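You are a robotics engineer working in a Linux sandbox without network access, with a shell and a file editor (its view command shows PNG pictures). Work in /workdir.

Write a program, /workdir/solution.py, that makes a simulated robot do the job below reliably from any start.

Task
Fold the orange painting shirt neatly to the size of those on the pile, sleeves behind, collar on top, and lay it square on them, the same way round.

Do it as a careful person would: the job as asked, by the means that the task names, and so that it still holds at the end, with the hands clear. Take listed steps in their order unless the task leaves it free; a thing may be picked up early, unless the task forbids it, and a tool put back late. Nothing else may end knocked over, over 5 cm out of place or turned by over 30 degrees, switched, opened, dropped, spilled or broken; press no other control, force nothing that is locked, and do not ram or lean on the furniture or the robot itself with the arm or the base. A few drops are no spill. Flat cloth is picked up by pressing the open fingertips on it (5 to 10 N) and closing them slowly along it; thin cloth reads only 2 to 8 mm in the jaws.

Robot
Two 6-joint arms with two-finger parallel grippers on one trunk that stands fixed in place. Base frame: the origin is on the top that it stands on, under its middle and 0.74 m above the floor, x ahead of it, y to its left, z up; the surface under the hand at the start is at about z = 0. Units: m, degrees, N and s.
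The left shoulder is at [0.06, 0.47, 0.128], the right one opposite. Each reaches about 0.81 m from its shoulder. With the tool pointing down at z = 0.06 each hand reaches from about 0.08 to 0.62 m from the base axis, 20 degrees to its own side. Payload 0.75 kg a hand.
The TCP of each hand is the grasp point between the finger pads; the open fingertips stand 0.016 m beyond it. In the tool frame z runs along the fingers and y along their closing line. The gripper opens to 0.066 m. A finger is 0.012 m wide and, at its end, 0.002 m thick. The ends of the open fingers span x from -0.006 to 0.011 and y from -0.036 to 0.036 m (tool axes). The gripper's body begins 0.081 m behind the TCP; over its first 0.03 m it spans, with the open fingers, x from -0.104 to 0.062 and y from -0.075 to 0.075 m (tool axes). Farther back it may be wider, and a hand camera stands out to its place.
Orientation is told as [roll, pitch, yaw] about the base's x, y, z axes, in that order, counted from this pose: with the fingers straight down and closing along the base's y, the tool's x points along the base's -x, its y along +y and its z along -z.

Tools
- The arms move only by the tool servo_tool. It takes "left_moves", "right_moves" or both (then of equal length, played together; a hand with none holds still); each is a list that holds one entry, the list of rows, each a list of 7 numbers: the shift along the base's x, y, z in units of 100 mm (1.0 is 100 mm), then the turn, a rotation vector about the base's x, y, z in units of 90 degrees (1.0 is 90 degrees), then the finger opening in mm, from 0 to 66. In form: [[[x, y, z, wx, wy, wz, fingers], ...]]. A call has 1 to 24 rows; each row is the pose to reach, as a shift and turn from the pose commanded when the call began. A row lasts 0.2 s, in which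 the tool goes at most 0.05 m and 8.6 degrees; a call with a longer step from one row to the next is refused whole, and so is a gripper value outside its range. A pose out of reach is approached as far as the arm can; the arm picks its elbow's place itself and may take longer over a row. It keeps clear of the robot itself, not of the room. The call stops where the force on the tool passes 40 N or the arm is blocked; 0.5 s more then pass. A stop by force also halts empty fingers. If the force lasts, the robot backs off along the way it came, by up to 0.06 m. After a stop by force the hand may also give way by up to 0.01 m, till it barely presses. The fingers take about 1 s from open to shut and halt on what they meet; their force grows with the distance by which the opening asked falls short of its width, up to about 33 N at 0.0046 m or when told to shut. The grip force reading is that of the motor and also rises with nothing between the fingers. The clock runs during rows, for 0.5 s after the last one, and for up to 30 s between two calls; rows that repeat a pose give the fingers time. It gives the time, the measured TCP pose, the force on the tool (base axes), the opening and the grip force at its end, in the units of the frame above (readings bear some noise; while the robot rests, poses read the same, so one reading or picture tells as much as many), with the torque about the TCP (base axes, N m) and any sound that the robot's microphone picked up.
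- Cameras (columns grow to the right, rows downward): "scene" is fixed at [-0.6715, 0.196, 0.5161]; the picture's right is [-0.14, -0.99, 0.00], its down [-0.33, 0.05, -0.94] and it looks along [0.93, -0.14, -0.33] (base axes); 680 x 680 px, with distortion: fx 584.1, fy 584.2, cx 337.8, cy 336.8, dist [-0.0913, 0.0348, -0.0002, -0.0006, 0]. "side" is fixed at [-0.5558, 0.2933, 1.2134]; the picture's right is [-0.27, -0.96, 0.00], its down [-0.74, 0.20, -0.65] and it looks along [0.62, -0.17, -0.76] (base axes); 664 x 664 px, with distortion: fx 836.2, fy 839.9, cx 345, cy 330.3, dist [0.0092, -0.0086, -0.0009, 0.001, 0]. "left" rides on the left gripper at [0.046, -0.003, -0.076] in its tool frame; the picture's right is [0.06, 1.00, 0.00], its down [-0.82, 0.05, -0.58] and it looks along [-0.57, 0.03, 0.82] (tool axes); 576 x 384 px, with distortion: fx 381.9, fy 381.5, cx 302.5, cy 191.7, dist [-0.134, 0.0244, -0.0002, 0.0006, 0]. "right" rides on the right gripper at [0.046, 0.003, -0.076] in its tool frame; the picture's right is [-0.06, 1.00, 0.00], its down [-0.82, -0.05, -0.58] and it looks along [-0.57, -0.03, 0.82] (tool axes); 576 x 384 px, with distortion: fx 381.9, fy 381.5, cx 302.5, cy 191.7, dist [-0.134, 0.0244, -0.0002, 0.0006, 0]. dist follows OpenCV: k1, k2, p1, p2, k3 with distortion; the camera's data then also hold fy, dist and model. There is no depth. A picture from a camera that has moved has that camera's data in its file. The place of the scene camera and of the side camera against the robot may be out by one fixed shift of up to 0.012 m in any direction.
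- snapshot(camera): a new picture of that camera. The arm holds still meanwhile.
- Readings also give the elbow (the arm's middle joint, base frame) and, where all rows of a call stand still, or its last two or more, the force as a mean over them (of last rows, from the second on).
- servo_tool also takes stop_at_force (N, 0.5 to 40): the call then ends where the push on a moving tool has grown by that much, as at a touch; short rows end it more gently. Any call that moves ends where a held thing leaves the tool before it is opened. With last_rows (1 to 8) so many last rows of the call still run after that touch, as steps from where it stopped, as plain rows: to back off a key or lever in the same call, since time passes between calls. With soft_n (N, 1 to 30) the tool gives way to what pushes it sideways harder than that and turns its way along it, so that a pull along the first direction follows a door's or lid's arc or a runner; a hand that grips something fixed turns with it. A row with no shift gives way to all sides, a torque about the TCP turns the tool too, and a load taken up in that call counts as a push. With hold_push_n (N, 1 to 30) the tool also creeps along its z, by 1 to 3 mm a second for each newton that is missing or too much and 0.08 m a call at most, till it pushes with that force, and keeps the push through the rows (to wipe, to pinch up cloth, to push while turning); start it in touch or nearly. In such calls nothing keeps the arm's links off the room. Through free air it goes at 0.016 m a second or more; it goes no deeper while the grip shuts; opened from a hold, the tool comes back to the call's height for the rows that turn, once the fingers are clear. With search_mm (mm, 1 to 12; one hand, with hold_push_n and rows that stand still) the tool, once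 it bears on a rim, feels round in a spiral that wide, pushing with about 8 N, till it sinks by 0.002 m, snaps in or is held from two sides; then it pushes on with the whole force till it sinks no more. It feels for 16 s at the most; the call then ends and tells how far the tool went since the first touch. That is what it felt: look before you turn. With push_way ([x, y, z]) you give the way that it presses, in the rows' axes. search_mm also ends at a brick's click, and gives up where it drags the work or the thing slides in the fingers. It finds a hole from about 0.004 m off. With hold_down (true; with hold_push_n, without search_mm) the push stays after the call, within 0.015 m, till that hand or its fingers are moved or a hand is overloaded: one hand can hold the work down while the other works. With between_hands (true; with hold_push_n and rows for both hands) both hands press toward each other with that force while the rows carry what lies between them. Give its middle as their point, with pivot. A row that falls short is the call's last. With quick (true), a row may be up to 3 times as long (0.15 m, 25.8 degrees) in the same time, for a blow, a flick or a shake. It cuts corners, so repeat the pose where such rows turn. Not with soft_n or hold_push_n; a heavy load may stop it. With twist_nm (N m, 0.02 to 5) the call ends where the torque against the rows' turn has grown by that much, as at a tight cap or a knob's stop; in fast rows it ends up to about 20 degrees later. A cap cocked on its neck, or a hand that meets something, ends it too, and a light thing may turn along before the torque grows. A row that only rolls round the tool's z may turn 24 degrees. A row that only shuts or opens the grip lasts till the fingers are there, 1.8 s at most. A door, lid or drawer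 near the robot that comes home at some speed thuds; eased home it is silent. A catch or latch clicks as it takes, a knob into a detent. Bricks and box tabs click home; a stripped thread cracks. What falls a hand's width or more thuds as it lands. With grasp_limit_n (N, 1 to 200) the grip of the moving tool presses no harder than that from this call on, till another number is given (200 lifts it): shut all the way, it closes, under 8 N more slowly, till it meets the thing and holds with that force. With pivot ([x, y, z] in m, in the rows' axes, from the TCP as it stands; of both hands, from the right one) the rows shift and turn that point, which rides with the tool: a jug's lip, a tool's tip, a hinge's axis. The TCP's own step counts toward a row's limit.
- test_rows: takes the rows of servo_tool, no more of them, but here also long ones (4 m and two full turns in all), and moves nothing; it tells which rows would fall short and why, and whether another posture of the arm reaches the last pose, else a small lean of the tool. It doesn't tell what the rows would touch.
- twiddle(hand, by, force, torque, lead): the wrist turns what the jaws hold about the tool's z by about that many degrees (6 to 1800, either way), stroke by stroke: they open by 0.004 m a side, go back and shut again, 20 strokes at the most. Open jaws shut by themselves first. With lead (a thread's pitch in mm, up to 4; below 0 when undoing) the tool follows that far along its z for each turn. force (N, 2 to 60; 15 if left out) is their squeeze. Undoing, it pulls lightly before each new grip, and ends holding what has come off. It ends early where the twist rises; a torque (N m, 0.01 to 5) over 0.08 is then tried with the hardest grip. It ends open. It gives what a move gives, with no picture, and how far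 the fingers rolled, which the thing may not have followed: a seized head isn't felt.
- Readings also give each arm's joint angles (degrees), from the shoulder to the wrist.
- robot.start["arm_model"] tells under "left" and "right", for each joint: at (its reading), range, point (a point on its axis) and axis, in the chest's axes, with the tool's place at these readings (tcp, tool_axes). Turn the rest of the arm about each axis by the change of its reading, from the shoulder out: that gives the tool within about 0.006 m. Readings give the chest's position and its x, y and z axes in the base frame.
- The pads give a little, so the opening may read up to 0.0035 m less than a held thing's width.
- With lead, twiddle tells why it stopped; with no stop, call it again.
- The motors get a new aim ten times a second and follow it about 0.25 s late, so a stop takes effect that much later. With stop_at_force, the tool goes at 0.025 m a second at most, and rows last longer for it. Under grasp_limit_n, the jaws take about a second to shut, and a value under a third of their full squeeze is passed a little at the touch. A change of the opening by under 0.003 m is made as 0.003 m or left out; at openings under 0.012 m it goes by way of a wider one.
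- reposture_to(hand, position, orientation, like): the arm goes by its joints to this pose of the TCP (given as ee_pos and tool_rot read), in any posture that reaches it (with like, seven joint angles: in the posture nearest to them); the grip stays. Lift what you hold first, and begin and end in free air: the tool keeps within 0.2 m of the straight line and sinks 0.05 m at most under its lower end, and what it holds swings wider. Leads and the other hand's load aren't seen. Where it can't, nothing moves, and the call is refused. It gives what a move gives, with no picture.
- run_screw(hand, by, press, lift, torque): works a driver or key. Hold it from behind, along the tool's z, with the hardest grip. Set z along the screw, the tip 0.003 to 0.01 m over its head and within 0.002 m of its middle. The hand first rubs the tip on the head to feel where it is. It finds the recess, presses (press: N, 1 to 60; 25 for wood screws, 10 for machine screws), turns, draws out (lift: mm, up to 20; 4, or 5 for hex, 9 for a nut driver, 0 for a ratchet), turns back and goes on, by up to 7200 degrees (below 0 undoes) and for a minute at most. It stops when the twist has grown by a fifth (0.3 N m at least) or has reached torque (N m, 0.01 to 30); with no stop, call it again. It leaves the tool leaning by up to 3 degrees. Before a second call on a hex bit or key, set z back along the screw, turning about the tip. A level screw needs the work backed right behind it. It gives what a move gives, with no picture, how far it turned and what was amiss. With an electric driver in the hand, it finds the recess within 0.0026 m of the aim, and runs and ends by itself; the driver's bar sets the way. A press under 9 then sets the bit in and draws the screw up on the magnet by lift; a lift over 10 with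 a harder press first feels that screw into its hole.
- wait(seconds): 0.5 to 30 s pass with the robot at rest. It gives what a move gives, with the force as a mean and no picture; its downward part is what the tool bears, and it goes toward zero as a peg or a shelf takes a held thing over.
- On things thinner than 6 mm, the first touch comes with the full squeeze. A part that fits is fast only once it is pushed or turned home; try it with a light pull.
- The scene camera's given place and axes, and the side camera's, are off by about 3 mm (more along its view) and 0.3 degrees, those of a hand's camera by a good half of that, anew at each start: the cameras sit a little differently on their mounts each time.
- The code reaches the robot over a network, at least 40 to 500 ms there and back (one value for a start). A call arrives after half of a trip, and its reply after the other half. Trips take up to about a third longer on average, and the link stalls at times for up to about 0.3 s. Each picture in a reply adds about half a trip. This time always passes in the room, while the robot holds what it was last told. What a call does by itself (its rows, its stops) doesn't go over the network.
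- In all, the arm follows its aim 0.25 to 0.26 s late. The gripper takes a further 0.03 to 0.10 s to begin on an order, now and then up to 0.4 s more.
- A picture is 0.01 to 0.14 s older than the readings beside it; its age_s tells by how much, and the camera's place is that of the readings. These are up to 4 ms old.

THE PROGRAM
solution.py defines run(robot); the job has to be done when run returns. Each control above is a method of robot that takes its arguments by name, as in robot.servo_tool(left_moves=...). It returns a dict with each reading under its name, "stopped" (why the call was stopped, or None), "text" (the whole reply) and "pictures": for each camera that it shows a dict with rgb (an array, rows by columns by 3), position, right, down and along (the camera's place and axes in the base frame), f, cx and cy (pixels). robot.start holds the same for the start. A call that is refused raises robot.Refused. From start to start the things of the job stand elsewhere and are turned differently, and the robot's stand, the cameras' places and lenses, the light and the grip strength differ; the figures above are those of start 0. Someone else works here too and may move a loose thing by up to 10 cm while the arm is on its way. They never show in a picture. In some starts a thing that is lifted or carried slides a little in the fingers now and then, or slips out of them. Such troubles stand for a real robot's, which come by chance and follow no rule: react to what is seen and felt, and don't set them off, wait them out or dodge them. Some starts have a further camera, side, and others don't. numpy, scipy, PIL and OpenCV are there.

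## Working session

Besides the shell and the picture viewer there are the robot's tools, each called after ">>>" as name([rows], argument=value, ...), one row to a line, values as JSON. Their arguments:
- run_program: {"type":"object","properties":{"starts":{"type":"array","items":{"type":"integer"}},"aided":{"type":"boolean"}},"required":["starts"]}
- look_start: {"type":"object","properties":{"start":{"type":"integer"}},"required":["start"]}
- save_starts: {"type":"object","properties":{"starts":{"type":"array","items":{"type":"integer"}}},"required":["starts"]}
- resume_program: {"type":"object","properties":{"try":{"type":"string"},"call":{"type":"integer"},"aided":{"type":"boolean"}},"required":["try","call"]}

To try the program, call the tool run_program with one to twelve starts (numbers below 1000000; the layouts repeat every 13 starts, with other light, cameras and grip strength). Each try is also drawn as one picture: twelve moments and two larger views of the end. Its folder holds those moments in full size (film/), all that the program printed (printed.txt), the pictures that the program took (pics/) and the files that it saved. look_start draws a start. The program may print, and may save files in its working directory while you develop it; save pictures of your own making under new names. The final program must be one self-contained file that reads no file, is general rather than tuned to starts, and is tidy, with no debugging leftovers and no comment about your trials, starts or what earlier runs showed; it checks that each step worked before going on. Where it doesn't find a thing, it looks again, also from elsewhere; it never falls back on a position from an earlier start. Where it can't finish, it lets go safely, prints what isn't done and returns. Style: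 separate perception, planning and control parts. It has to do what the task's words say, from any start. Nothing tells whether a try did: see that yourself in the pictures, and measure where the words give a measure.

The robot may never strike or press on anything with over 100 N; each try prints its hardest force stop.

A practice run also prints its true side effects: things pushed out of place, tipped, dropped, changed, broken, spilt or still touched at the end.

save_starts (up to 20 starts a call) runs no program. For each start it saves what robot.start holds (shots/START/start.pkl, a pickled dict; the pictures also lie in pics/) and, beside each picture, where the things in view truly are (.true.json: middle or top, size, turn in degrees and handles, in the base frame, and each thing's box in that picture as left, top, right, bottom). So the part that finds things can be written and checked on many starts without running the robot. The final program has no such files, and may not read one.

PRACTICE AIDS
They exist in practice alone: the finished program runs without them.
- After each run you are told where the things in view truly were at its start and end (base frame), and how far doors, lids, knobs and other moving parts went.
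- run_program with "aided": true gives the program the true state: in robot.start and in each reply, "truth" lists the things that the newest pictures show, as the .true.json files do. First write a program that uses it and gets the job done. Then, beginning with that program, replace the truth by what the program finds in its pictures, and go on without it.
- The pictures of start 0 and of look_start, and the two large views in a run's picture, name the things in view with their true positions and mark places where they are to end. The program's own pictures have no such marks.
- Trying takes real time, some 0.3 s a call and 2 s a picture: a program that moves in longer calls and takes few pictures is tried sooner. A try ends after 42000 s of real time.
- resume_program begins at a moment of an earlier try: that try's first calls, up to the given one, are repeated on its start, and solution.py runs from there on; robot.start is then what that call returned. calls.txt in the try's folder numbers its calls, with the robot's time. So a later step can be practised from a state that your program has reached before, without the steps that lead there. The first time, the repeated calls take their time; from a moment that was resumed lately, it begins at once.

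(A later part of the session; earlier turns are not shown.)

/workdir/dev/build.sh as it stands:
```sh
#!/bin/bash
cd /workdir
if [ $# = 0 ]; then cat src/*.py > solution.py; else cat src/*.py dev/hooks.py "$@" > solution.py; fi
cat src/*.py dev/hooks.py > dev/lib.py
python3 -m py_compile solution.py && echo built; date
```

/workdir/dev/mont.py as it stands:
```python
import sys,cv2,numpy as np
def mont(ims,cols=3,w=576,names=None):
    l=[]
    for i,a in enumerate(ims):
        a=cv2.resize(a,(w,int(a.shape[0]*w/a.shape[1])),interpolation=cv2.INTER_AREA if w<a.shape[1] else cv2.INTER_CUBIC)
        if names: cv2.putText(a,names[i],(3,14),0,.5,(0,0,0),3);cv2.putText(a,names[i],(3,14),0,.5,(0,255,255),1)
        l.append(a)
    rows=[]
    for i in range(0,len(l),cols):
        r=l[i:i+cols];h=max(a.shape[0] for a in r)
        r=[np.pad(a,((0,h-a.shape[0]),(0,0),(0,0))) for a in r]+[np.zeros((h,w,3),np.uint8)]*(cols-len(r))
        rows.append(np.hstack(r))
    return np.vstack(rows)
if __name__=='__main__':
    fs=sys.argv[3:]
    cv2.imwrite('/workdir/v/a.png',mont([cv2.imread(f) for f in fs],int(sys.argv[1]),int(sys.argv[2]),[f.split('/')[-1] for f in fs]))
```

```bash
cat /tmp/bash_jobs.1000/decf20d7f0b8/stdout | tail -5 | fold -w 220 | head -40; cat /tmp/bash_jobs.1000/decf20d7f0b8/stderr; cd /workdir; dev/build.sh; awk 'length>120' solution.py | wc -l; python3 -m pyflakes solution.py 2>&1 | head; grep -n -i -E 'debug|trial|start [0-9]|run 0|dev|truth|open\(' solution.py | head
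```

```text
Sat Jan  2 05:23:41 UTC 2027
#!/bin/bash
export OMP_NUM_THREADS=1 OPENBLAS_NUM_THREADS=1
cd /workdir; echo ${@:-0 1 2 3 4 5 6 7 8 9 10 11 12} | xargs -n1 -P2 python3 dev/fake.py 2>&1 | tail -40 | tr '\n' ';' | sed 's/; /\n /g'; echo
Starting over after 11 moves, as its chest and collar do not show on the pile.;11 carried 216;11 carried 336;Starting over after 22 moves, as its chest and collar do not show on the pile.;dev time lim

real	13m3.148s
user	20m35.005s
sys	2m26.783s
built
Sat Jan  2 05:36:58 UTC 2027
0
python3.13: No module named pyflakes
1906:    def open(self, hands, opening):
2091:                arms.open([hand], max(arms.opening[hand], 30))
```

```bash
cd /workdir; grep -n -E 'chdir|makedirs|except|print' dev/fake.py | head -20; ls -d /tmp/fake* 2>/dev/null | head -20
```

```text
5:d=f'/tmp/runs/fake_start{k}'; shutil.rmtree(d,ignore_errors=True); os.makedirs(d); os.chdir(d)
44:        W.h=.07; print(k,'carried',S.Dev.calls)
85:t=time.time(); S.run(R()); print(k,'ok',round(time.time()-t))
```

```bash
cd /workdir; for k in 0 1 2 3 4 5 6 7 8 9 10 11 12; do echo "$k: $(grep -c '^MOVE carry' /tmp/runs/fake_start$k/log.txt) $(grep -h LETGO /tmp/runs/fake_start$k/log.txt | cut -c1-90 | sort | uniq -c | tr -s ' ' | tr '\n' ';')"; done; cp solution.py dev/final_029.py
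```

```text
0: 2  2 LETGO solution.Trouble: its chest and collar do not show on the pile;
1: 1  1 LETGO solution.Trouble: its chest and collar do not show on the pile; 29 LETGO solution.Trouble: the shirt was not found;
2: 1  1 LETGO solution.Trouble: its chest and collar do not show on the pile; 29 LETGO solution.Trouble: the shirt was not found;
3: 1  1 LETGO solution.Trouble: its chest and collar do not show on the pile; 29 LETGO solution.Trouble: the shirt was not found;
4: 1  1 LETGO solution.Trouble: its chest and collar do not show on the pile; 29 LETGO solution.Trouble: the shirt was not found;
5: 1  1 LETGO solution.Trouble: its chest and collar do not show on the pile; 29 LETGO solution.Trouble: the shirt was not found;
6: 2  2 LETGO solution.Trouble: its chest and collar do not show on the pile;
7: 1  1 LETGO solution.Trouble: its chest and collar do not show on the pile; 1 LETGO solution.Trouble: the shirt was not found;
8: 1  1 LETGO solution.Trouble: its chest and collar do not show on the pile; 29 LETGO solution.Trouble: the shirt was not found;
9: 1  1 LETGO solution.Trouble: its chest and collar do not show on the pile; 29 LETGO solution.Trouble: the shirt was not found;
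10: 1  1 LETGO solution.Trouble: its chest and collar do not show on the pile; 29 LETGO solution.Trouble: the shirt was not found;
11: 2  2 LETGO solution.Trouble: its chest and collar do not show on the pile;
12: 1  1 LETGO solution.Trouble: its chest and collar do not show on the pile; 29 LETGO solution.Trouble: the shirt was not found;
```

>>> run_program(starts=[110,111,112,113,114,115,116,117,118,119,120,121], aided=false)

```text
start 110: the program ran to its end; ended at 937 s after 413 calls; force stops 0; side effects: none; picture: runs/029_start110/film.png
truly, at the start (base frame, m): orange painting shirt middle [0.215, -0.261, 0.028], its own corners (two of the hem, then the upper outer ends) [[0.28, -0.268, 0.002], [0.238, -0.187, 0.002], [0.204, -0.165, 0.001], [0.272, -0.335, 0.001]], the middle of its top edge [0.113, -0.256, 0.002], 20% lying open; folded orange shirt middle [0.219, 0.263, 0.031], turned 93.0 degrees; orange paint pot middle [0.349, 0.74, 0.024], turned -90.0 degrees; folded orange shirt middle [0.208, 0.257, 0.01], turned 90.0 degrees; black paint pot middle [0.275, 0.74, 0.024], turned -90.0 degrees; teal paint pot middle [0.312, 0.81, 0.024], turned -90.0 degrees; yellow paint pot middle [0.238, 0.81, 0.024], turned -90.0 degrees; red paint pot middle [0.164, 0.81, 0.024], turned -90.0 degrees
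truly, at the end (base frame, m): orange painting shirt middle [0.229, 0.273, 0.053], its own corners (two of the hem, then the upper outer ends) [[0.152, 0.252, 0.048], [0.162, 0.306, 0.049], [0.187, 0.24, 0.057], [0.236, 0.277, 0.046]], the middle of its top edge [0.11, 0.27, 0.043], 28% lying open; folded orange shirt middle [0.219, 0.258, 0.031], turned 93.0 degrees; folded orange shirt middle [0.207, 0.252, 0.01], turned 91.0 degrees
Starting over after 15 moves, as the shirt is not folded like the others.
The shirt lies on the pile.

start 111: the program ran to its end; ended at 397 s after 193 calls; force stops 0; side effects: none; picture: runs/029_start111/film.png
truly, at the start (base frame, m): orange painting shirt middle [0.145, 0.095, 0.028], its own corners (two of the hem, then the upper outer ends) [[0.087, 0.125, 0.002], [0.098, 0.034, 0.002], [0.122, 0.001, 0.001], [0.118, 0.184, 0.001]], the middle of its top edge [0.239, 0.055, 0.002], 21% lying open; folded orange shirt middle [0.192, -0.236, 0.031], turned -80.0 degrees; folded orange shirt middle [0.203, -0.224, 0.01], turned -83.0 degrees
truly, at the end (base frame, m): orange painting shirt middle [0.181, -0.231, 0.054], its own corners (two of the hem, then the upper outer ends) [[0.251, -0.184, 0.046], [0.25, -0.243, 0.047], [0.183, -0.26, 0.051], [0.214, -0.272, 0.059]], the middle of its top edge [0.299, -0.204, 0.043], 28% lying open; folded orange shirt middle [0.191, -0.233, 0.031], turned -81.0 degrees; folded orange shirt middle [0.202, -0.222, 0.01], turned -84.0 degrees
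The shirt lies on the pile.

start 112: the program ran to its end; ended at 1574 s after 639 calls; force stops 0; side effects: none; picture: runs/029_start112/film.png
truly, at the start (base frame, m): orange painting shirt middle [0.234, 0.05, 0.028], its own corners (two of the hem, then the upper outer ends) [[0.173, 0.074, 0.002], [0.193, -0.016, 0.002], [0.22, -0.046, 0.001], [0.198, 0.136, 0.001]], the middle of its top edge [0.331, 0.02, 0.002], 21% lying open; folded orange shirt middle [0.283, -0.279, 0.031], turned -80.0 degrees; folded orange shirt middle [0.294, -0.267, 0.01], turned -82.0 degrees; green paint pot middle [0.273, -0.84, 0.024], turned 90.0 degrees
truly, at the end (base frame, m): orange painting shirt middle [0.279, -0.275, 0.053], its own corners (two of the hem, then the upper outer ends) [[0.338, -0.234, 0.051], [0.354, -0.271, 0.049], [0.327, -0.259, 0.048], [0.313, -0.303, 0.057]], the middle of its top edge [0.389, -0.247, 0.043], 27% lying open; folded orange shirt middle [0.283, -0.279, 0.031], turned -80.0 degrees; folded orange shirt middle [0.294, -0.267, 0.01], turned -82.0 degrees
Starting over after 16 moves, as the shirt is not folded like the others.
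Starting over after 29 moves, as the shirt does not lie square on the pile.
The shirt lies on the pile.

start 113: the program ran to its end; ended at 2300 s after 1009 calls; force stops 0; side effects: none; picture: runs/029_start113/film.png
truly, at the start (base frame, m): orange painting shirt middle [0.199, 0.123, 0.028], its own corners (two of the hem, then the upper outer ends) [[0.135, 0.138, 0.002], [0.168, 0.052, 0.002], [0.199, 0.026, 0.001], [0.151, 0.203, 0.001]], the middle of its top edge [0.3, 0.106, 0.002], 21% lying open; folded orange shirt middle [0.279, -0.297, 0.031], turned -108.0 degrees; folded orange shirt middle [0.288, -0.296, 0.01], turned -110.0 degrees; green paint pot middle [0.273, -0.84, 0.024], turned 90.0 degrees
truly, at the end (base frame, m): orange painting shirt middle [0.261, -0.293, 0.053], its own corners (two of the hem, then the upper outer ends) [[0.323, -0.28, 0.046], [0.312, -0.366, 0.046], [0.286, -0.286, 0.049], [0.262, -0.329, 0.051]], the middle of its top edge [0.384, -0.318, 0.043], 30% lying open; folded orange shirt middle [0.279, -0.296, 0.031], turned -107.0 degrees; folded orange shirt middle [0.288, -0.295, 0.01], turned -110.0 degrees
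Starting over after 27 moves, as the fingers got no hold on the folded shirt.
Starting over after 42 moves, as its chest and collar do not show on the pile.
Starting over after 66 moves, as the fingers got no hold on the folded shirt.
The shirt lies on the pile.

start 114: the program ran to its end; ended at 1624 s after 681 calls; force stops 0; side effects: none; picture: runs/029_start114/film.png
truly, at the start (base frame, m): orange painting shirt middle [0.189, 0.184, 0.028], its own corners (two of the hem, then the upper outer ends) [[0.124, 0.181, 0.002], [0.179, 0.107, 0.002], [0.216, 0.091, 0.001], [0.121, 0.248, 0.001]], the middle of its top edge [0.291, 0.196, 0.002], 20% lying open; folded orange shirt middle [0.213, -0.253, 0.031], turned -62.0 degrees; folded orange shirt middle [0.22, -0.248, 0.01], turned -65.0 degrees; green paint pot middle [0.273, -0.74, 0.024], turned 90.0 degrees; pink paint pot middle [0.31, -0.81, 0.024], turned 90.0 degrees; red paint pot middle [0.236, -0.81, 0.024], turned 90.0 degrees
truly, at the end (base frame, m): orange painting shirt middle [0.202, -0.25, 0.053], its own corners (two of the hem, then the upper outer ends) [[0.242, -0.172, 0.045], [0.286, -0.277, 0.045], [0.255, -0.261, 0.046], [0.167, -0.222, 0.047]], the middle of its top edge [0.308, -0.2, 0.043], 30% lying open; folded orange shirt middle [0.212, -0.25, 0.031], turned -63.0 degrees; folded orange shirt middle [0.219, -0.246, 0.01], turned -65.0 degrees
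Starting over after 19 moves, as the shirt is not folded like the others.
Starting over after 31 moves, as the shirt does not lie square on the pile.
The shirt lies on the pile.

start 115: the program ran to its end; ended at 2144 s after 862 calls; force stops 0; side effects: none; picture: runs/029_start115/film.png
truly, at the start (base frame, m): orange painting shirt middle [0.194, -0.232, 0.028], its own corners (two of the hem, then the upper outer ends) [[0.259, -0.242, 0.002], [0.22, -0.159, 0.002], [0.186, -0.136, 0.001], [0.248, -0.308, 0.001]], the middle of its top edge [0.093, -0.224, 0.002], 20% lying open; orange paint pot middle [0.349, 0.74, 0.024], turned -90.0 degrees; black paint pot middle [0.275, 0.74, 0.024], turned -90.0 degrees; blue paint pot middle [0.201, 0.74, 0.024], turned -90.0 degrees; purple paint pot middle [0.386, 0.81, 0.024], turned -90.0 degrees; teal paint pot middle [0.312, 0.81, 0.024], turned -90.0 degrees; folded orange shirt middle [0.154, 0.21, 0.031], turned 77.0 degrees; folded orange shirt middle [0.145, 0.211, 0.01], turned 74.0 degrees; yellow paint pot middle [0.238, 0.81, 0.024], turned -90.0 degrees
truly, at the end (base frame, m): orange painting shirt middle [0.166, 0.207, 0.053], its own corners (two of the hem, then the upper outer ends) [[0.095, 0.199, 0.052], [0.11, 0.247, 0.05], [0.15, 0.262, 0.051], [0.157, 0.106, 0.045]], the middle of its top edge [0.053, 0.23, 0.043], 29% lying open; folded orange shirt middle [0.154, 0.21, 0.031], turned 77.0 degrees; folded orange shirt middle [0.145, 0.211, 0.01], turned 74.0 degrees
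Starting over after 25 moves, as its chest is not smooth.
Starting over after 38 moves, as the shirt is not folded like the others.
The shirt lies on the pile.

start 116: the program ran to its end; ended at 446 s after 214 calls; force stops 0; side effects: none; picture: runs/029_start116/film.png
truly, at the start (base frame, m): orange painting shirt middle [0.223, -0.184, 0.028], its own corners (two of the hem, then the upper outer ends) [[0.285, -0.204, 0.002], [0.26, -0.115, 0.002], [0.23, -0.087, 0.001], [0.264, -0.267, 0.001]], the middle of its top edge [0.124, -0.159, 0.002], 20% lying open; orange paint pot middle [0.299, 0.79, 0.024], turned -90.0 degrees; black paint pot middle [0.225, 0.79, 0.024], turned -90.0 degrees; folded orange shirt middle [0.099, 0.221, 0.031], turned 119.0 degrees
truly, at the end (base frame, m): orange painting shirt middle [0.11, 0.217, 0.054], its own corners (two of the hem, then the upper outer ends) [[0.057, 0.202, 0.059], [0.056, 0.273, 0.055], [0.101, 0.199, 0.059], [0.065, 0.137, 0.062]], the middle of its top edge [-0.004, 0.184, 0.043], 28% lying open; folded orange shirt middle [0.099, 0.214, 0.031], turned 111.0 degrees; folded orange shirt middle [0.091, 0.206, 0.01], turned 108.0 degrees
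The shirt lies on the pile.

start 117: the program ran to its end; ended at 1358 s after 637 calls; force stops 0; side effects: none; picture: runs/029_start117/film.png
truly, at the start (base frame, m): orange painting shirt middle [0.197, 0.194, 0.028], its own corners (two of the hem, then the upper outer ends) [[0.133, 0.184, 0.002], [0.195, 0.116, 0.002], [0.234, 0.104, 0.001], [0.123, 0.25, 0.001]], the middle of its top edge [0.297, 0.217, 0.002], 20% lying open; green paint pot middle [0.273, -0.74, 0.024], turned 90.0 degrees; blue paint pot middle [0.199, -0.74, 0.024], turned 90.0 degrees; folded orange shirt middle [0.241, -0.158, 0.031], turned -83.0 degrees; pink paint pot middle [0.31, -0.81, 0.024], turned 90.0 degrees; folded orange shirt middle [0.253, -0.148, 0.01], turned -86.0 degrees; red paint pot middle [0.236, -0.81, 0.024], turned 90.0 degrees; black paint pot middle [0.125, -0.74, 0.024], turned 90.0 degrees
truly, at the end (base frame, m): orange painting shirt middle [0.239, -0.165, 0.053], its own corners (two of the hem, then the upper outer ends) [[0.328, -0.117, 0.046], [0.308, -0.228, 0.047], [0.252, -0.271, 0.051], [0.26, -0.185, 0.047]], the middle of its top edge [0.353, -0.14, 0.043], 31% lying open; folded orange shirt middle [0.243, -0.166, 0.031], turned -97.0 degrees; folded orange shirt middle [0.252, -0.147, 0.01], turned -88.0 degrees
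Starting over after 13 moves, as the shirt does not lie square on the pile.
Starting over after 25 moves, as the shirt does not lie square on the pile.
The shirt lies on the pile.

start 118: the program ran to its end; ended at 459 s after 222 calls; force stops 0; side effects: none; picture: runs/029_start118/film.png
truly, at the start (base frame, m): orange painting shirt middle [0.127, 0.1, 0.028], its own corners (two of the hem, then the upper outer ends) [[0.069, 0.13, 0.002], [0.08, 0.039, 0.002], [0.105, 0.006, 0.001], [0.1, 0.189, 0.001]], the middle of its top edge [0.221, 0.06, 0.002], 21% lying open; folded orange shirt middle [0.136, -0.265, 0.031], turned -100.0 degrees; folded orange shirt middle [0.145, -0.267, 0.01], turned -103.0 degrees
truly, at the end (base frame, m): orange painting shirt middle [0.108, -0.267, 0.057], its own corners (two of the hem, then the upper outer ends) [[0.107, -0.344, 0.043], [0.164, -0.296, 0.043], [0.131, -0.283, 0.05], [0.097, -0.196, 0.043]], the middle of its top edge [0.237, -0.262, 0.043], 28% lying open; folded orange shirt middle [0.136, -0.265, 0.031], turned -100.0 degrees; folded orange shirt middle [0.145, -0.267, 0.01], turned -103.0 degrees
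The shirt lies on the pile.

start 119: the program ran to its end; ended at 590 s after 261 calls; force stops 0; side effects: none; picture: runs/029_start119/film.png
truly, at the start (base frame, m): orange painting shirt middle [0.191, -0.222, 0.028], its own corners (two of the hem, then the upper outer ends) [[0.256, -0.231, 0.002], [0.216, -0.148, 0.002], [0.182, -0.126, 0.001], [0.246, -0.297, 0.001]], the middle of its top edge [0.089, -0.215, 0.002], 21% lying open; orange paint pot middle [0.349, 0.74, 0.024], turned -90.0 degrees; folded orange shirt middle [0.21, 0.249, 0.031], turned 77.0 degrees; black paint pot middle [0.275, 0.74, 0.024], turned -90.0 degrees; folded orange shirt middle [0.2, 0.25, 0.01], turned 74.0 degrees; blue paint pot middle [0.201, 0.74, 0.024], turned -90.0 degrees; yellow paint pot middle [0.238, 0.81, 0.024], turned -90.0 degrees; green paint pot middle [0.127, 0.74, 0.024], turned -90.0 degrees; red paint pot middle [0.164, 0.81, 0.024], turned -90.0 degrees
truly, at the end (base frame, m): orange painting shirt middle [0.226, 0.242, 0.054], its own corners (two of the hem, then the upper outer ends) [[0.146, 0.229, 0.043], [0.174, 0.272, 0.054], [0.177, 0.202, 0.06], [0.225, 0.235, 0.047]], the middle of its top edge [0.106, 0.248, 0.043], 27% lying open; folded orange shirt middle [0.209, 0.247, 0.031], turned 77.0 degrees; folded orange shirt middle [0.199, 0.248, 0.01], turned 75.0 degrees
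The shirt lies on the pile.

start 120: the program ran to its end; ended at 578 s after 267 calls; force stops 0; side effects: none; picture: runs/029_start120/film.png
truly, at the start (base frame, m): orange painting shirt middle [0.189, 0.07, 0.028], its own corners (two of the hem, then the upper outer ends) [[0.124, 0.071, 0.002], [0.173, -0.006, 0.002], [0.21, -0.025, 0.001], [0.126, 0.138, 0.001]], the middle of its top edge [0.291, 0.074, 0.002], 20% lying open; folded orange shirt middle [0.29, -0.299, 0.031], turned -64.0 degrees; folded orange shirt middle [0.297, -0.294, 0.01], turned -66.0 degrees; green paint pot middle [0.273, -0.84, 0.024], turned 90.0 degrees
truly, at the end (base frame, m): orange painting shirt middle [0.287, -0.301, 0.054], its own corners (two of the hem, then the upper outer ends) [[0.329, -0.252, 0.046], [0.373, -0.312, 0.047], [0.297, -0.294, 0.046], [0.31, -0.326, 0.056]], the middle of its top edge [0.394, -0.242, 0.043], 28% lying open; folded orange shirt middle [0.289, -0.298, 0.031], turned -65.0 degrees; folded orange shirt middle [0.296, -0.292, 0.01], turned -67.0 degrees
The shirt lies on the pile.

start 121: the program ran to its end; ended at 1538 s after 727 calls; force stops 0; side effects: none; picture: runs/029_start121/film.png
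truly, at the start (base frame, m): orange painting shirt middle [0.222, 0.113, 0.028], its own corners (two of the hem, then the upper outer ends) [[0.169, 0.152, 0.002], [0.166, 0.06, 0.002], [0.186, 0.024, 0.001], [0.209, 0.206, 0.001]], the middle of its top edge [0.309, 0.06, 0.002], 20% lying open; folded orange shirt middle [0.28, -0.243, 0.031], turned -118.0 degrees; folded orange shirt middle [0.289, -0.24, 0.01], turned -120.0 degrees; green paint pot middle [0.273, -0.84, 0.024], turned 90.0 degrees
truly, at the end (base frame, m): orange painting shirt middle [0.269, -0.24, 0.054], its own corners (two of the hem, then the upper outer ends) [[0.354, -0.239, 0.05], [0.296, -0.303, 0.047], [0.272, -0.305, 0.05], [0.313, -0.184, 0.053]], the middle of its top edge [0.385, -0.276, 0.043], 30% lying open; folded orange shirt middle [0.28, -0.241, 0.031], turned -117.0 degrees; folded orange shirt middle [0.289, -0.238, 0.01], turned -120.0 degrees
Starting over after 13 moves, as its chest is not smooth.
Starting over after 25 moves, as the shirt does not lie square on the pile.
The shirt lies on the pile.
```

```bash
cd /workdir; cmp solution.py dev/final_029.py && echo same; ls runs/029_start111 runs/029_start111/film; ls runs/029_start111/pics | tail -8; tail -5 runs/029_start111/calls.txt | cut -c1-200; f=$(ls runs/029_start111/pics/*.json | tail -1); cat $f | cut -c1-900
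```

```text
same
runs/029_start111:
calls.txt
film
film.png
pics
printed.txt
solution.py

runs/029_start111/film:
00_0s.png
01_20s.png
02_48s.png
03_73s.png
04_98s.png
05_124s.png
06_163s.png
07_193s.png
08_233s.png
09_275s.png
10_341s.png
11_397s.png
200_right.json
200_right.png
202_right.json
202_right.png
204_right.json
204_right.png
227_right.json
227_right.png
189 390.6 s servo_tool
190 391.8 s servo_tool
191 395.1 s servo_tool
192 395.3 s snapshot
193 396.9 s servo_tool
{"position": [0.181, -0.2114, 0.5574], "right": [0.9807, 0.1951, 0.0145], "down": [0.1949, -0.9807, 0.0139], "along": [0.017, -0.0108, -0.9998], "f": 381.9, "cx": 302.5, "cy": 191.7, "fy": 381.5, "dist": [-0.134, 0.0244, -0.0002, 0.0006, 0], "model": "radial", "age_s": 0.045}
```

View /workdir/runs/029_start118/film.png

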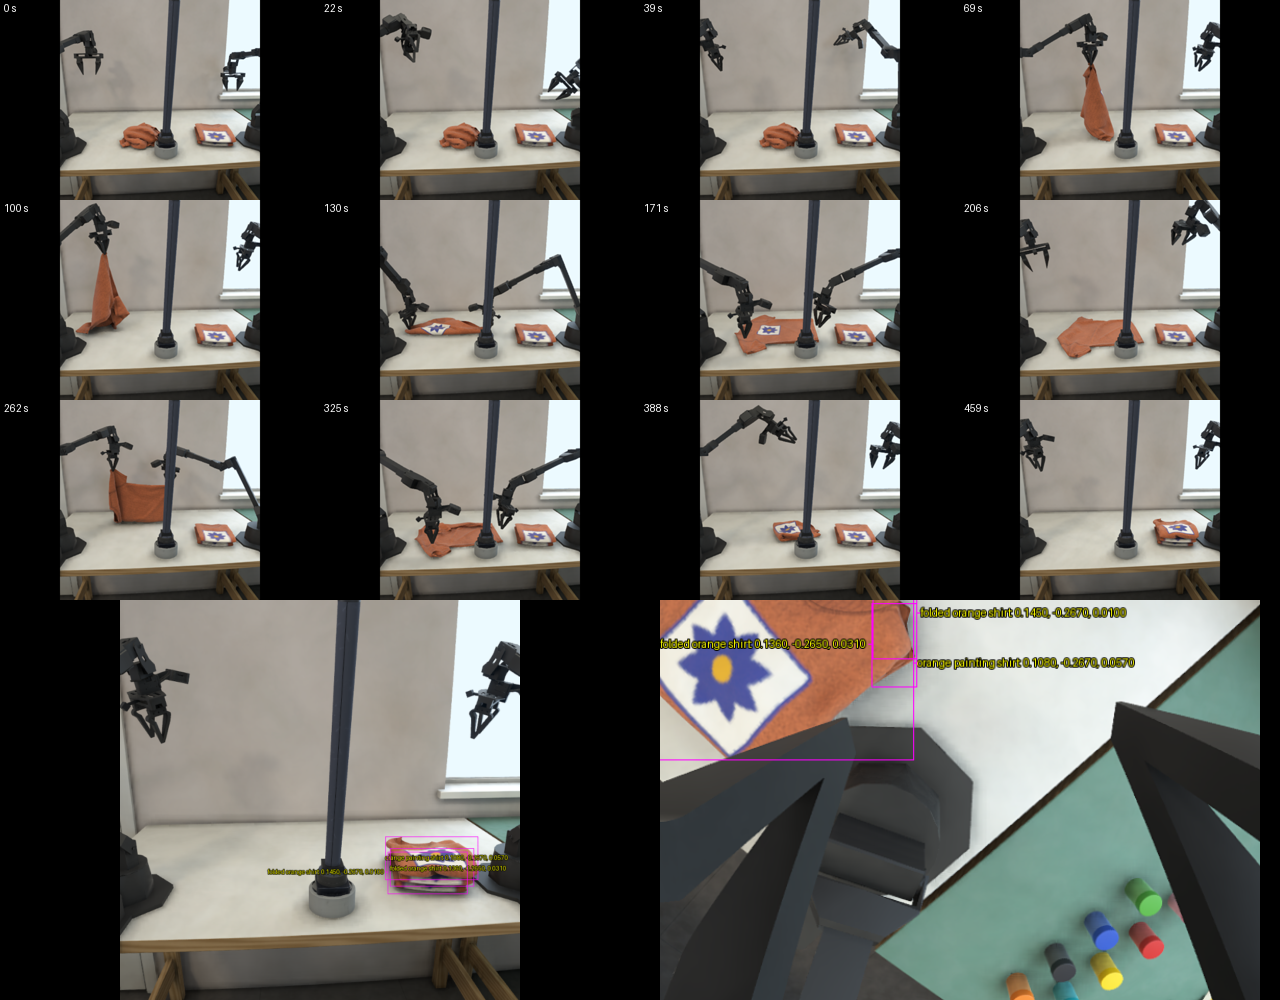

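```bash
cd /workdir; stat -c '%y %n' runs/029_start*/printed.txt | cut -c1-19,36- | sort; for d in runs/029_start*; do echo $d $(ls $d/pics | wc -l) $(ls $d/pics/*.png | sort -V | tail -2 | xargs -n1 basename); done; cd dev; ./py mont.py 3 640 $(for d in ../runs/029_start*; do ls $d/pics/*.png | sort -V | tail -1; done)
```

```text
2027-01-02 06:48:49 runs/029_start111/printed.txt
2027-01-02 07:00:33 runs/029_start118/printed.txt
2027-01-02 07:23:01 runs/029_start116/printed.txt
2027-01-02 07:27:15 runs/029_start120/printed.txt
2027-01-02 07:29:48 runs/029_start119/printed.txt
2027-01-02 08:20:19 runs/029_start110/printed.txt
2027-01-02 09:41:03 runs/029_start117/printed.txt
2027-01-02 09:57:45 runs/029_start114/printed.txt
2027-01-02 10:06:34 runs/029_start112/printed.txt
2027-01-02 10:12:43 runs/029_start121/printed.txt
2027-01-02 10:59:49 runs/029_start113/printed.txt
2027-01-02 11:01:05 runs/029_start115/printed.txt
runs/029_start110 212 441_left.png 463_left.png
runs/029_start111 122 204_right.png 227_right.png
runs/029_start112 312 677_right.png 699_right.png
runs/029_start113 450 1055_right.png 1076_right.png
runs/029_start114 366 722_right.png 743_right.png
runs/029_start115 404 904_left.png 925_left.png
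runs/029_start116 126 226_left.png 249_left.png
runs/029_start117 314 672_right.png 693_right.png
runs/029_start118 128 237_right.png 260_right.png
runs/029_start119 144 279_left.png 301_left.png
runs/029_start120 150 286_right.png 309_right.png
runs/029_start121 348 764_right.png 786_right.png
```

View /workdir/v/a.png

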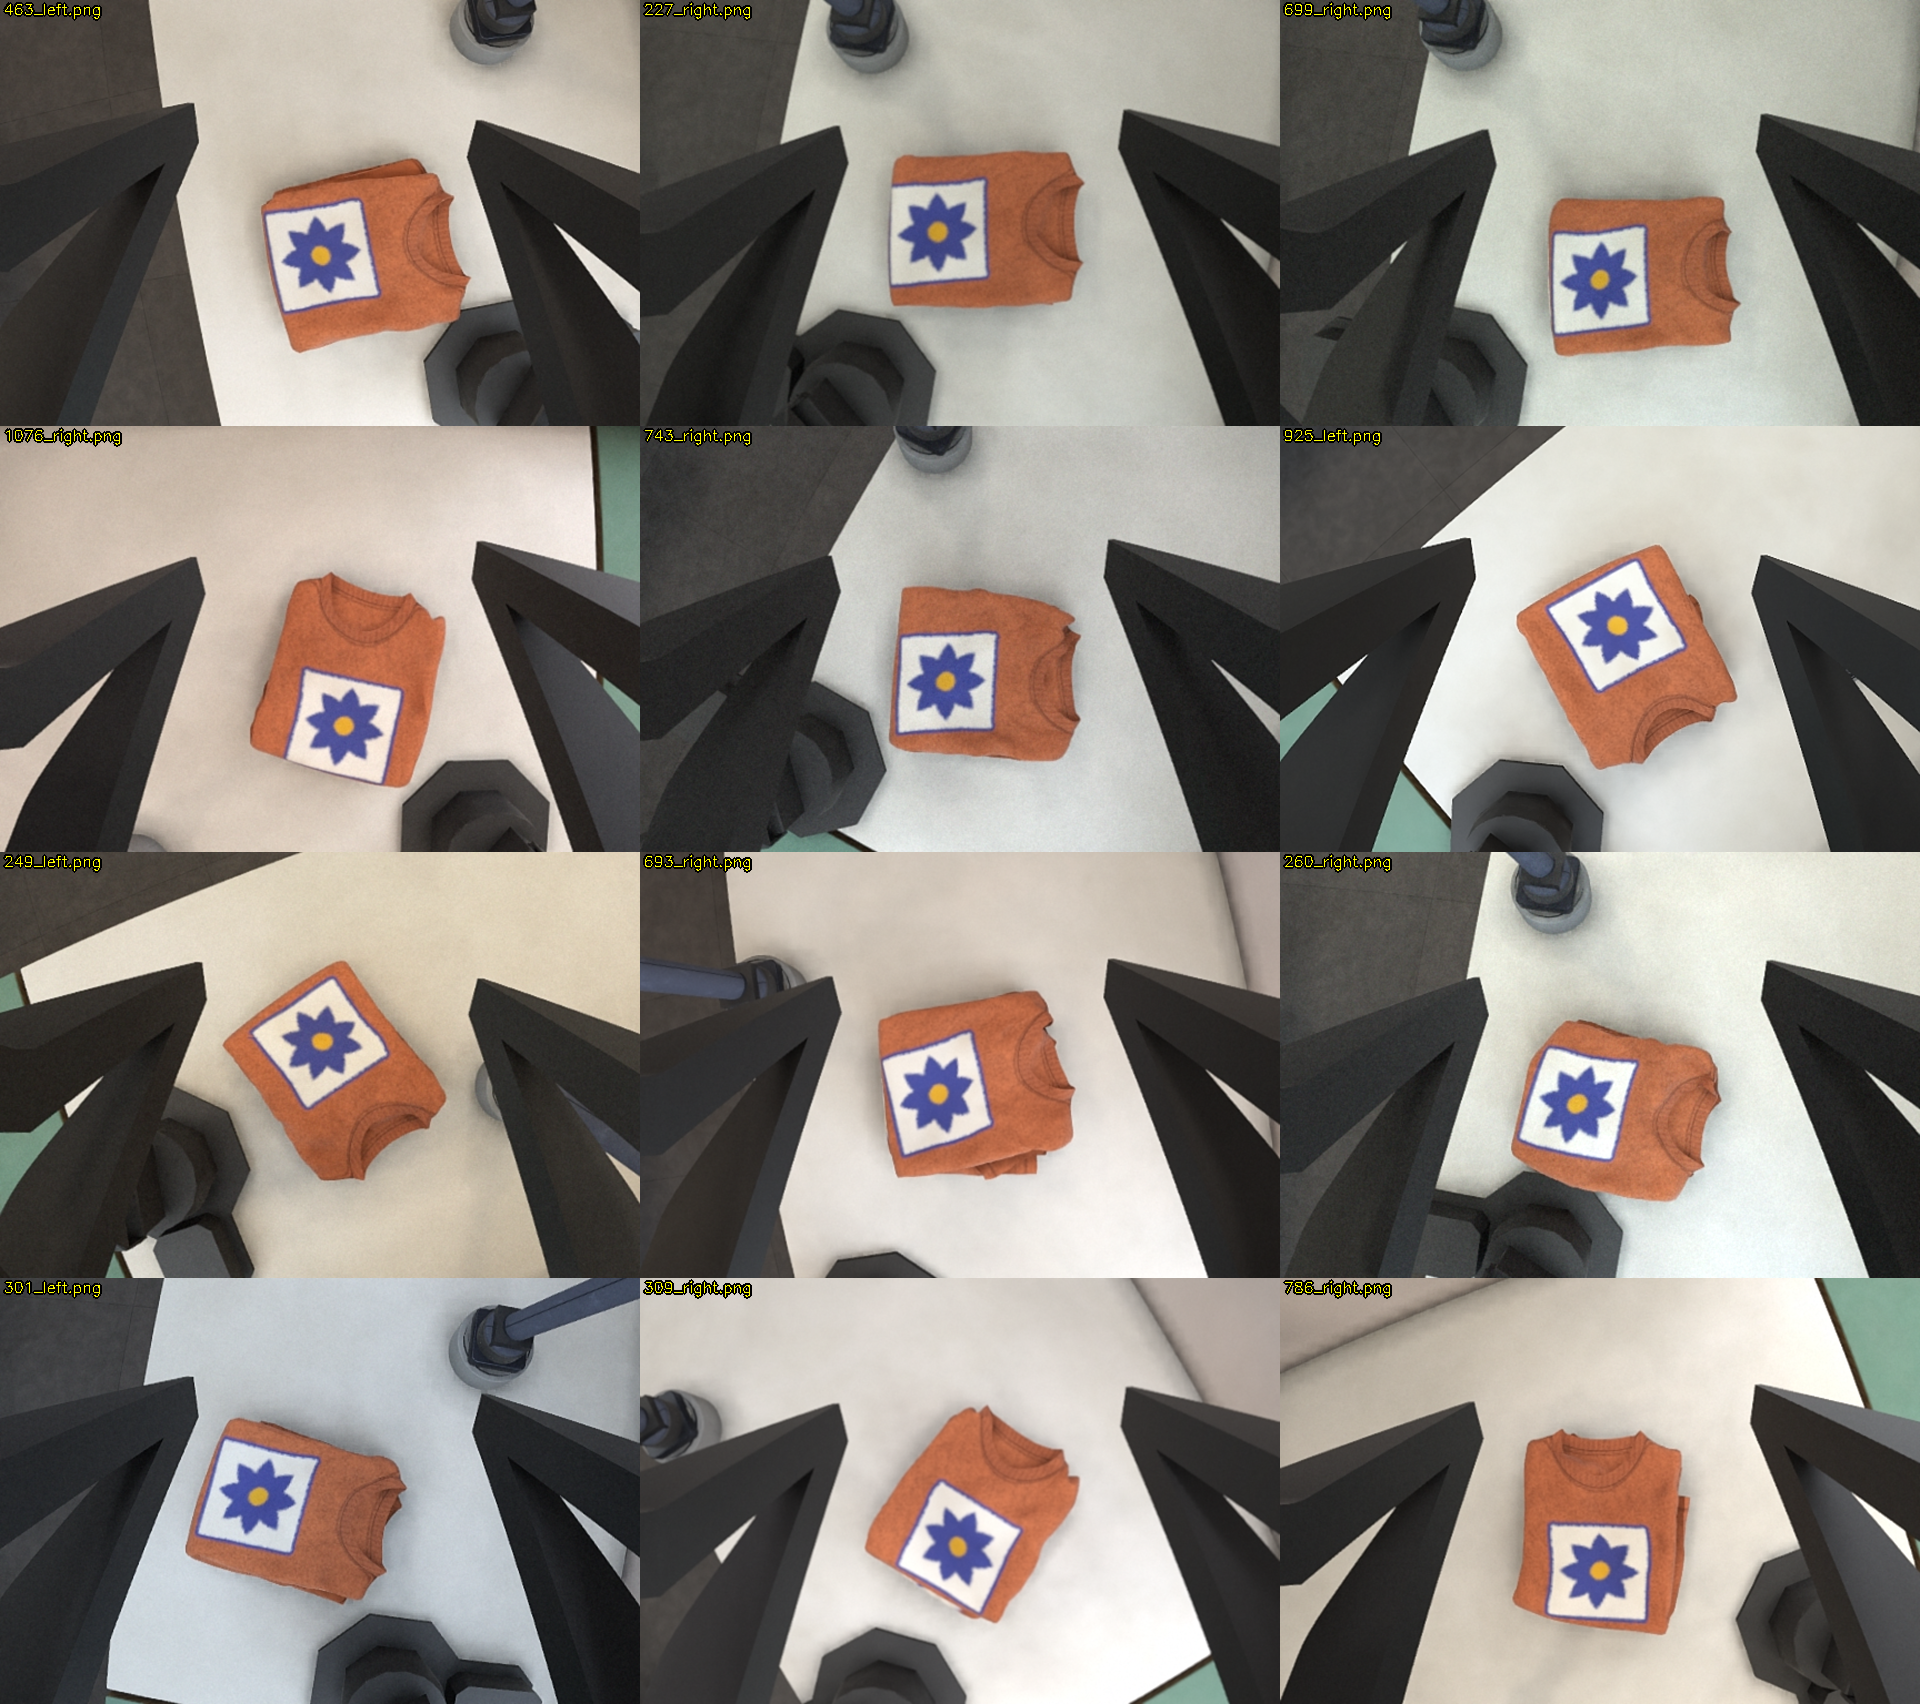

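>>> save_starts(starts=[110,111,112,113,114,115,116,117,118,119,120,121])

```text
shots/110: start.pkl, pics/000_scene.true.json, pics/000_right.true.json, pics/000_left.true.json, pics/000_side.true.json
shots/111: start.pkl, pics/000_scene.true.json, pics/000_right.true.json, pics/000_left.true.json, pics/000_side.true.json
shots/112: start.pkl, pics/000_scene.true.json, pics/000_right.true.json, pics/000_left.true.json, pics/000_side.true.json
shots/113: start.pkl, pics/000_scene.true.json, pics/000_right.true.json, pics/000_left.true.json, pics/000_side.true.json
shots/114: start.pkl, pics/000_scene.true.json, pics/000_right.true.json, pics/000_left.true.json, pics/000_side.true.json
shots/115: start.pkl, pics/000_scene.true.json, pics/000_right.true.json, pics/000_left.true.json, pics/000_side.true.json
shots/116: start.pkl, pics/000_scene.true.json, pics/000_right.true.json, pics/000_left.true.json, pics/000_side.true.json
shots/117: start.pkl, pics/000_scene.true.json, pics/000_right.true.json, pics/000_left.true.json, pics/000_side.true.json
shots/118: start.pkl, pics/000_scene.true.json, pics/000_right.true.json, pics/000_left.true.json, pics/000_side.true.json
shots/119: start.pkl, pics/000_scene.true.json, pics/000_right.true.json, pics/000_left.true.json, pics/000_side.true.json
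shots/120: start.pkl, pics/000_scene.true.json, pics/000_right.true.json, pics/000_left.true.json, pics/000_side.true.json
shots/121: start.pkl, pics/000_scene.true.json, pics/000_right.true.json, pics/000_left.true.json, pics/000_side.true.json
```

```bash
cd /workdir; ls runs/029_start111/pics/*.png | sort -V | xargs -n1 basename | tr '\n' ' '; echo; head -40 runs/029_start111/calls.txt | tr '\n' ';'; cat dev/py; cat dev/mont.py
```

```text
000_left.png 000_right.png 000_scene.png 000_side.png 001_left.png 002_right.png 004_left.png 007_right.png 009_left.png 010_right.png 013_left.png 014_right.png 016_left.png 017_right.png 020_left.png 021_right.png 023_left.png 024_right.png 027_left.png 028_right.png 030_left.png 031_right.png 034_left.png 035_right.png 037_left.png 040_right.png 042_left.png 044_right.png 047_right.png 049_left.png 062_right.png 064_left.png 077_right.png 079_left.png 091_right.png 093_left.png 095_left.png 108_right.png 111_left.png 113_left.png 125_right.png 127_left.png 130_left.png 142_right.png 144_left.png 146_left.png 148_left.png 157_left.png 159_left.png 168_left.png 171_left.png 173_left.png 175_right.png 184_left.png 186_left.png 195_left.png 196_right.png 200_right.png 202_right.png 204_right.png 227_right.png 
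1 0.1 s snapshot;2 0.5 s snapshot;3 3.6 s servo_tool;4 3.8 s snapshot;5 6.4 s servo_tool;6 6.6 s snapshot;7 10.5 s servo_tool;8 10.7 s snapshot;9 11.0 s snapshot;10 13.1 s servo_tool;11 13.3 s snapshot;12 13.6 s snapshot;13 16.6 s servo_tool;14 16.8 s snapshot;15 17.1 s snapshot;16 19.7 s servo_tool;17 19.9 s snapshot;18 20.2 s snapshot;19 22.4 s servo_tool;20 22.6 s snapshot;21 22.9 s snapshot;22 25.5 s servo_tool;23 25.7 s snapshot;24 26.0 s snapshot;25 28.4 s servo_tool;26 28.6 s snapshot;27 28.9 s snapshot;28 30.9 s servo_tool;29 31.1 s snapshot;30 31.4 s snapshot;31 35.6 s servo_tool;32 35.8 s snapshot;33 38.3 s servo_tool;34 38.5 s snapshot;35 40.7 s servo_tool;36 40.9 s snapshot;37 43.0 s servo_tool;38 43.2 s snapshot;39 47.8 s servo_tool;40 48.0 s snapshot;#!/bin/bash
rm -f /workdir/v/a.png; PYTHONPATH=$PYTHONPATH:/workdir/dev exec python3 "$@"
import sys,cv2,numpy as np
def mont(ims,cols=3,w=576,names=None):
    l=[]
    for i,a in enumerate(ims):
        a=cv2.resize(a,(w,int(a.shape[0]*w/a.shape[1])),interpolation=cv2.INTER_AREA if w<a.shape[1] else cv2.INTER_CUBIC)
        if names: cv2.putText(a,names[i],(3,14),0,.5,(0,0,0),3);cv2.putText(a,names[i],(3,14),0,.5,(0,255,255),1)
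        l.append(a)
    rows=[]
    for i in range(0,len(l),cols):
        r=l[i:i+cols];h=max(a.shape[0] for a in r)
        r=[np.pad(a,((0,h-a.shape[0]),(0,0),(0,0))) for a in r]+[np.zeros((h,w,3),np.uint8)]*(cols-len(r))
        rows.append(np.hstack(r))
    return np.vstack(rows)
if __name__=='__main__':
    fs=sys.argv[3:]
    cv2.imwrite('/workdir/v/a.png',mont([cv2.imread(f) for f in fs],int(sys.argv[1]),int(sys.argv[2]),[f.split('/')[-1] for f in fs]))
```

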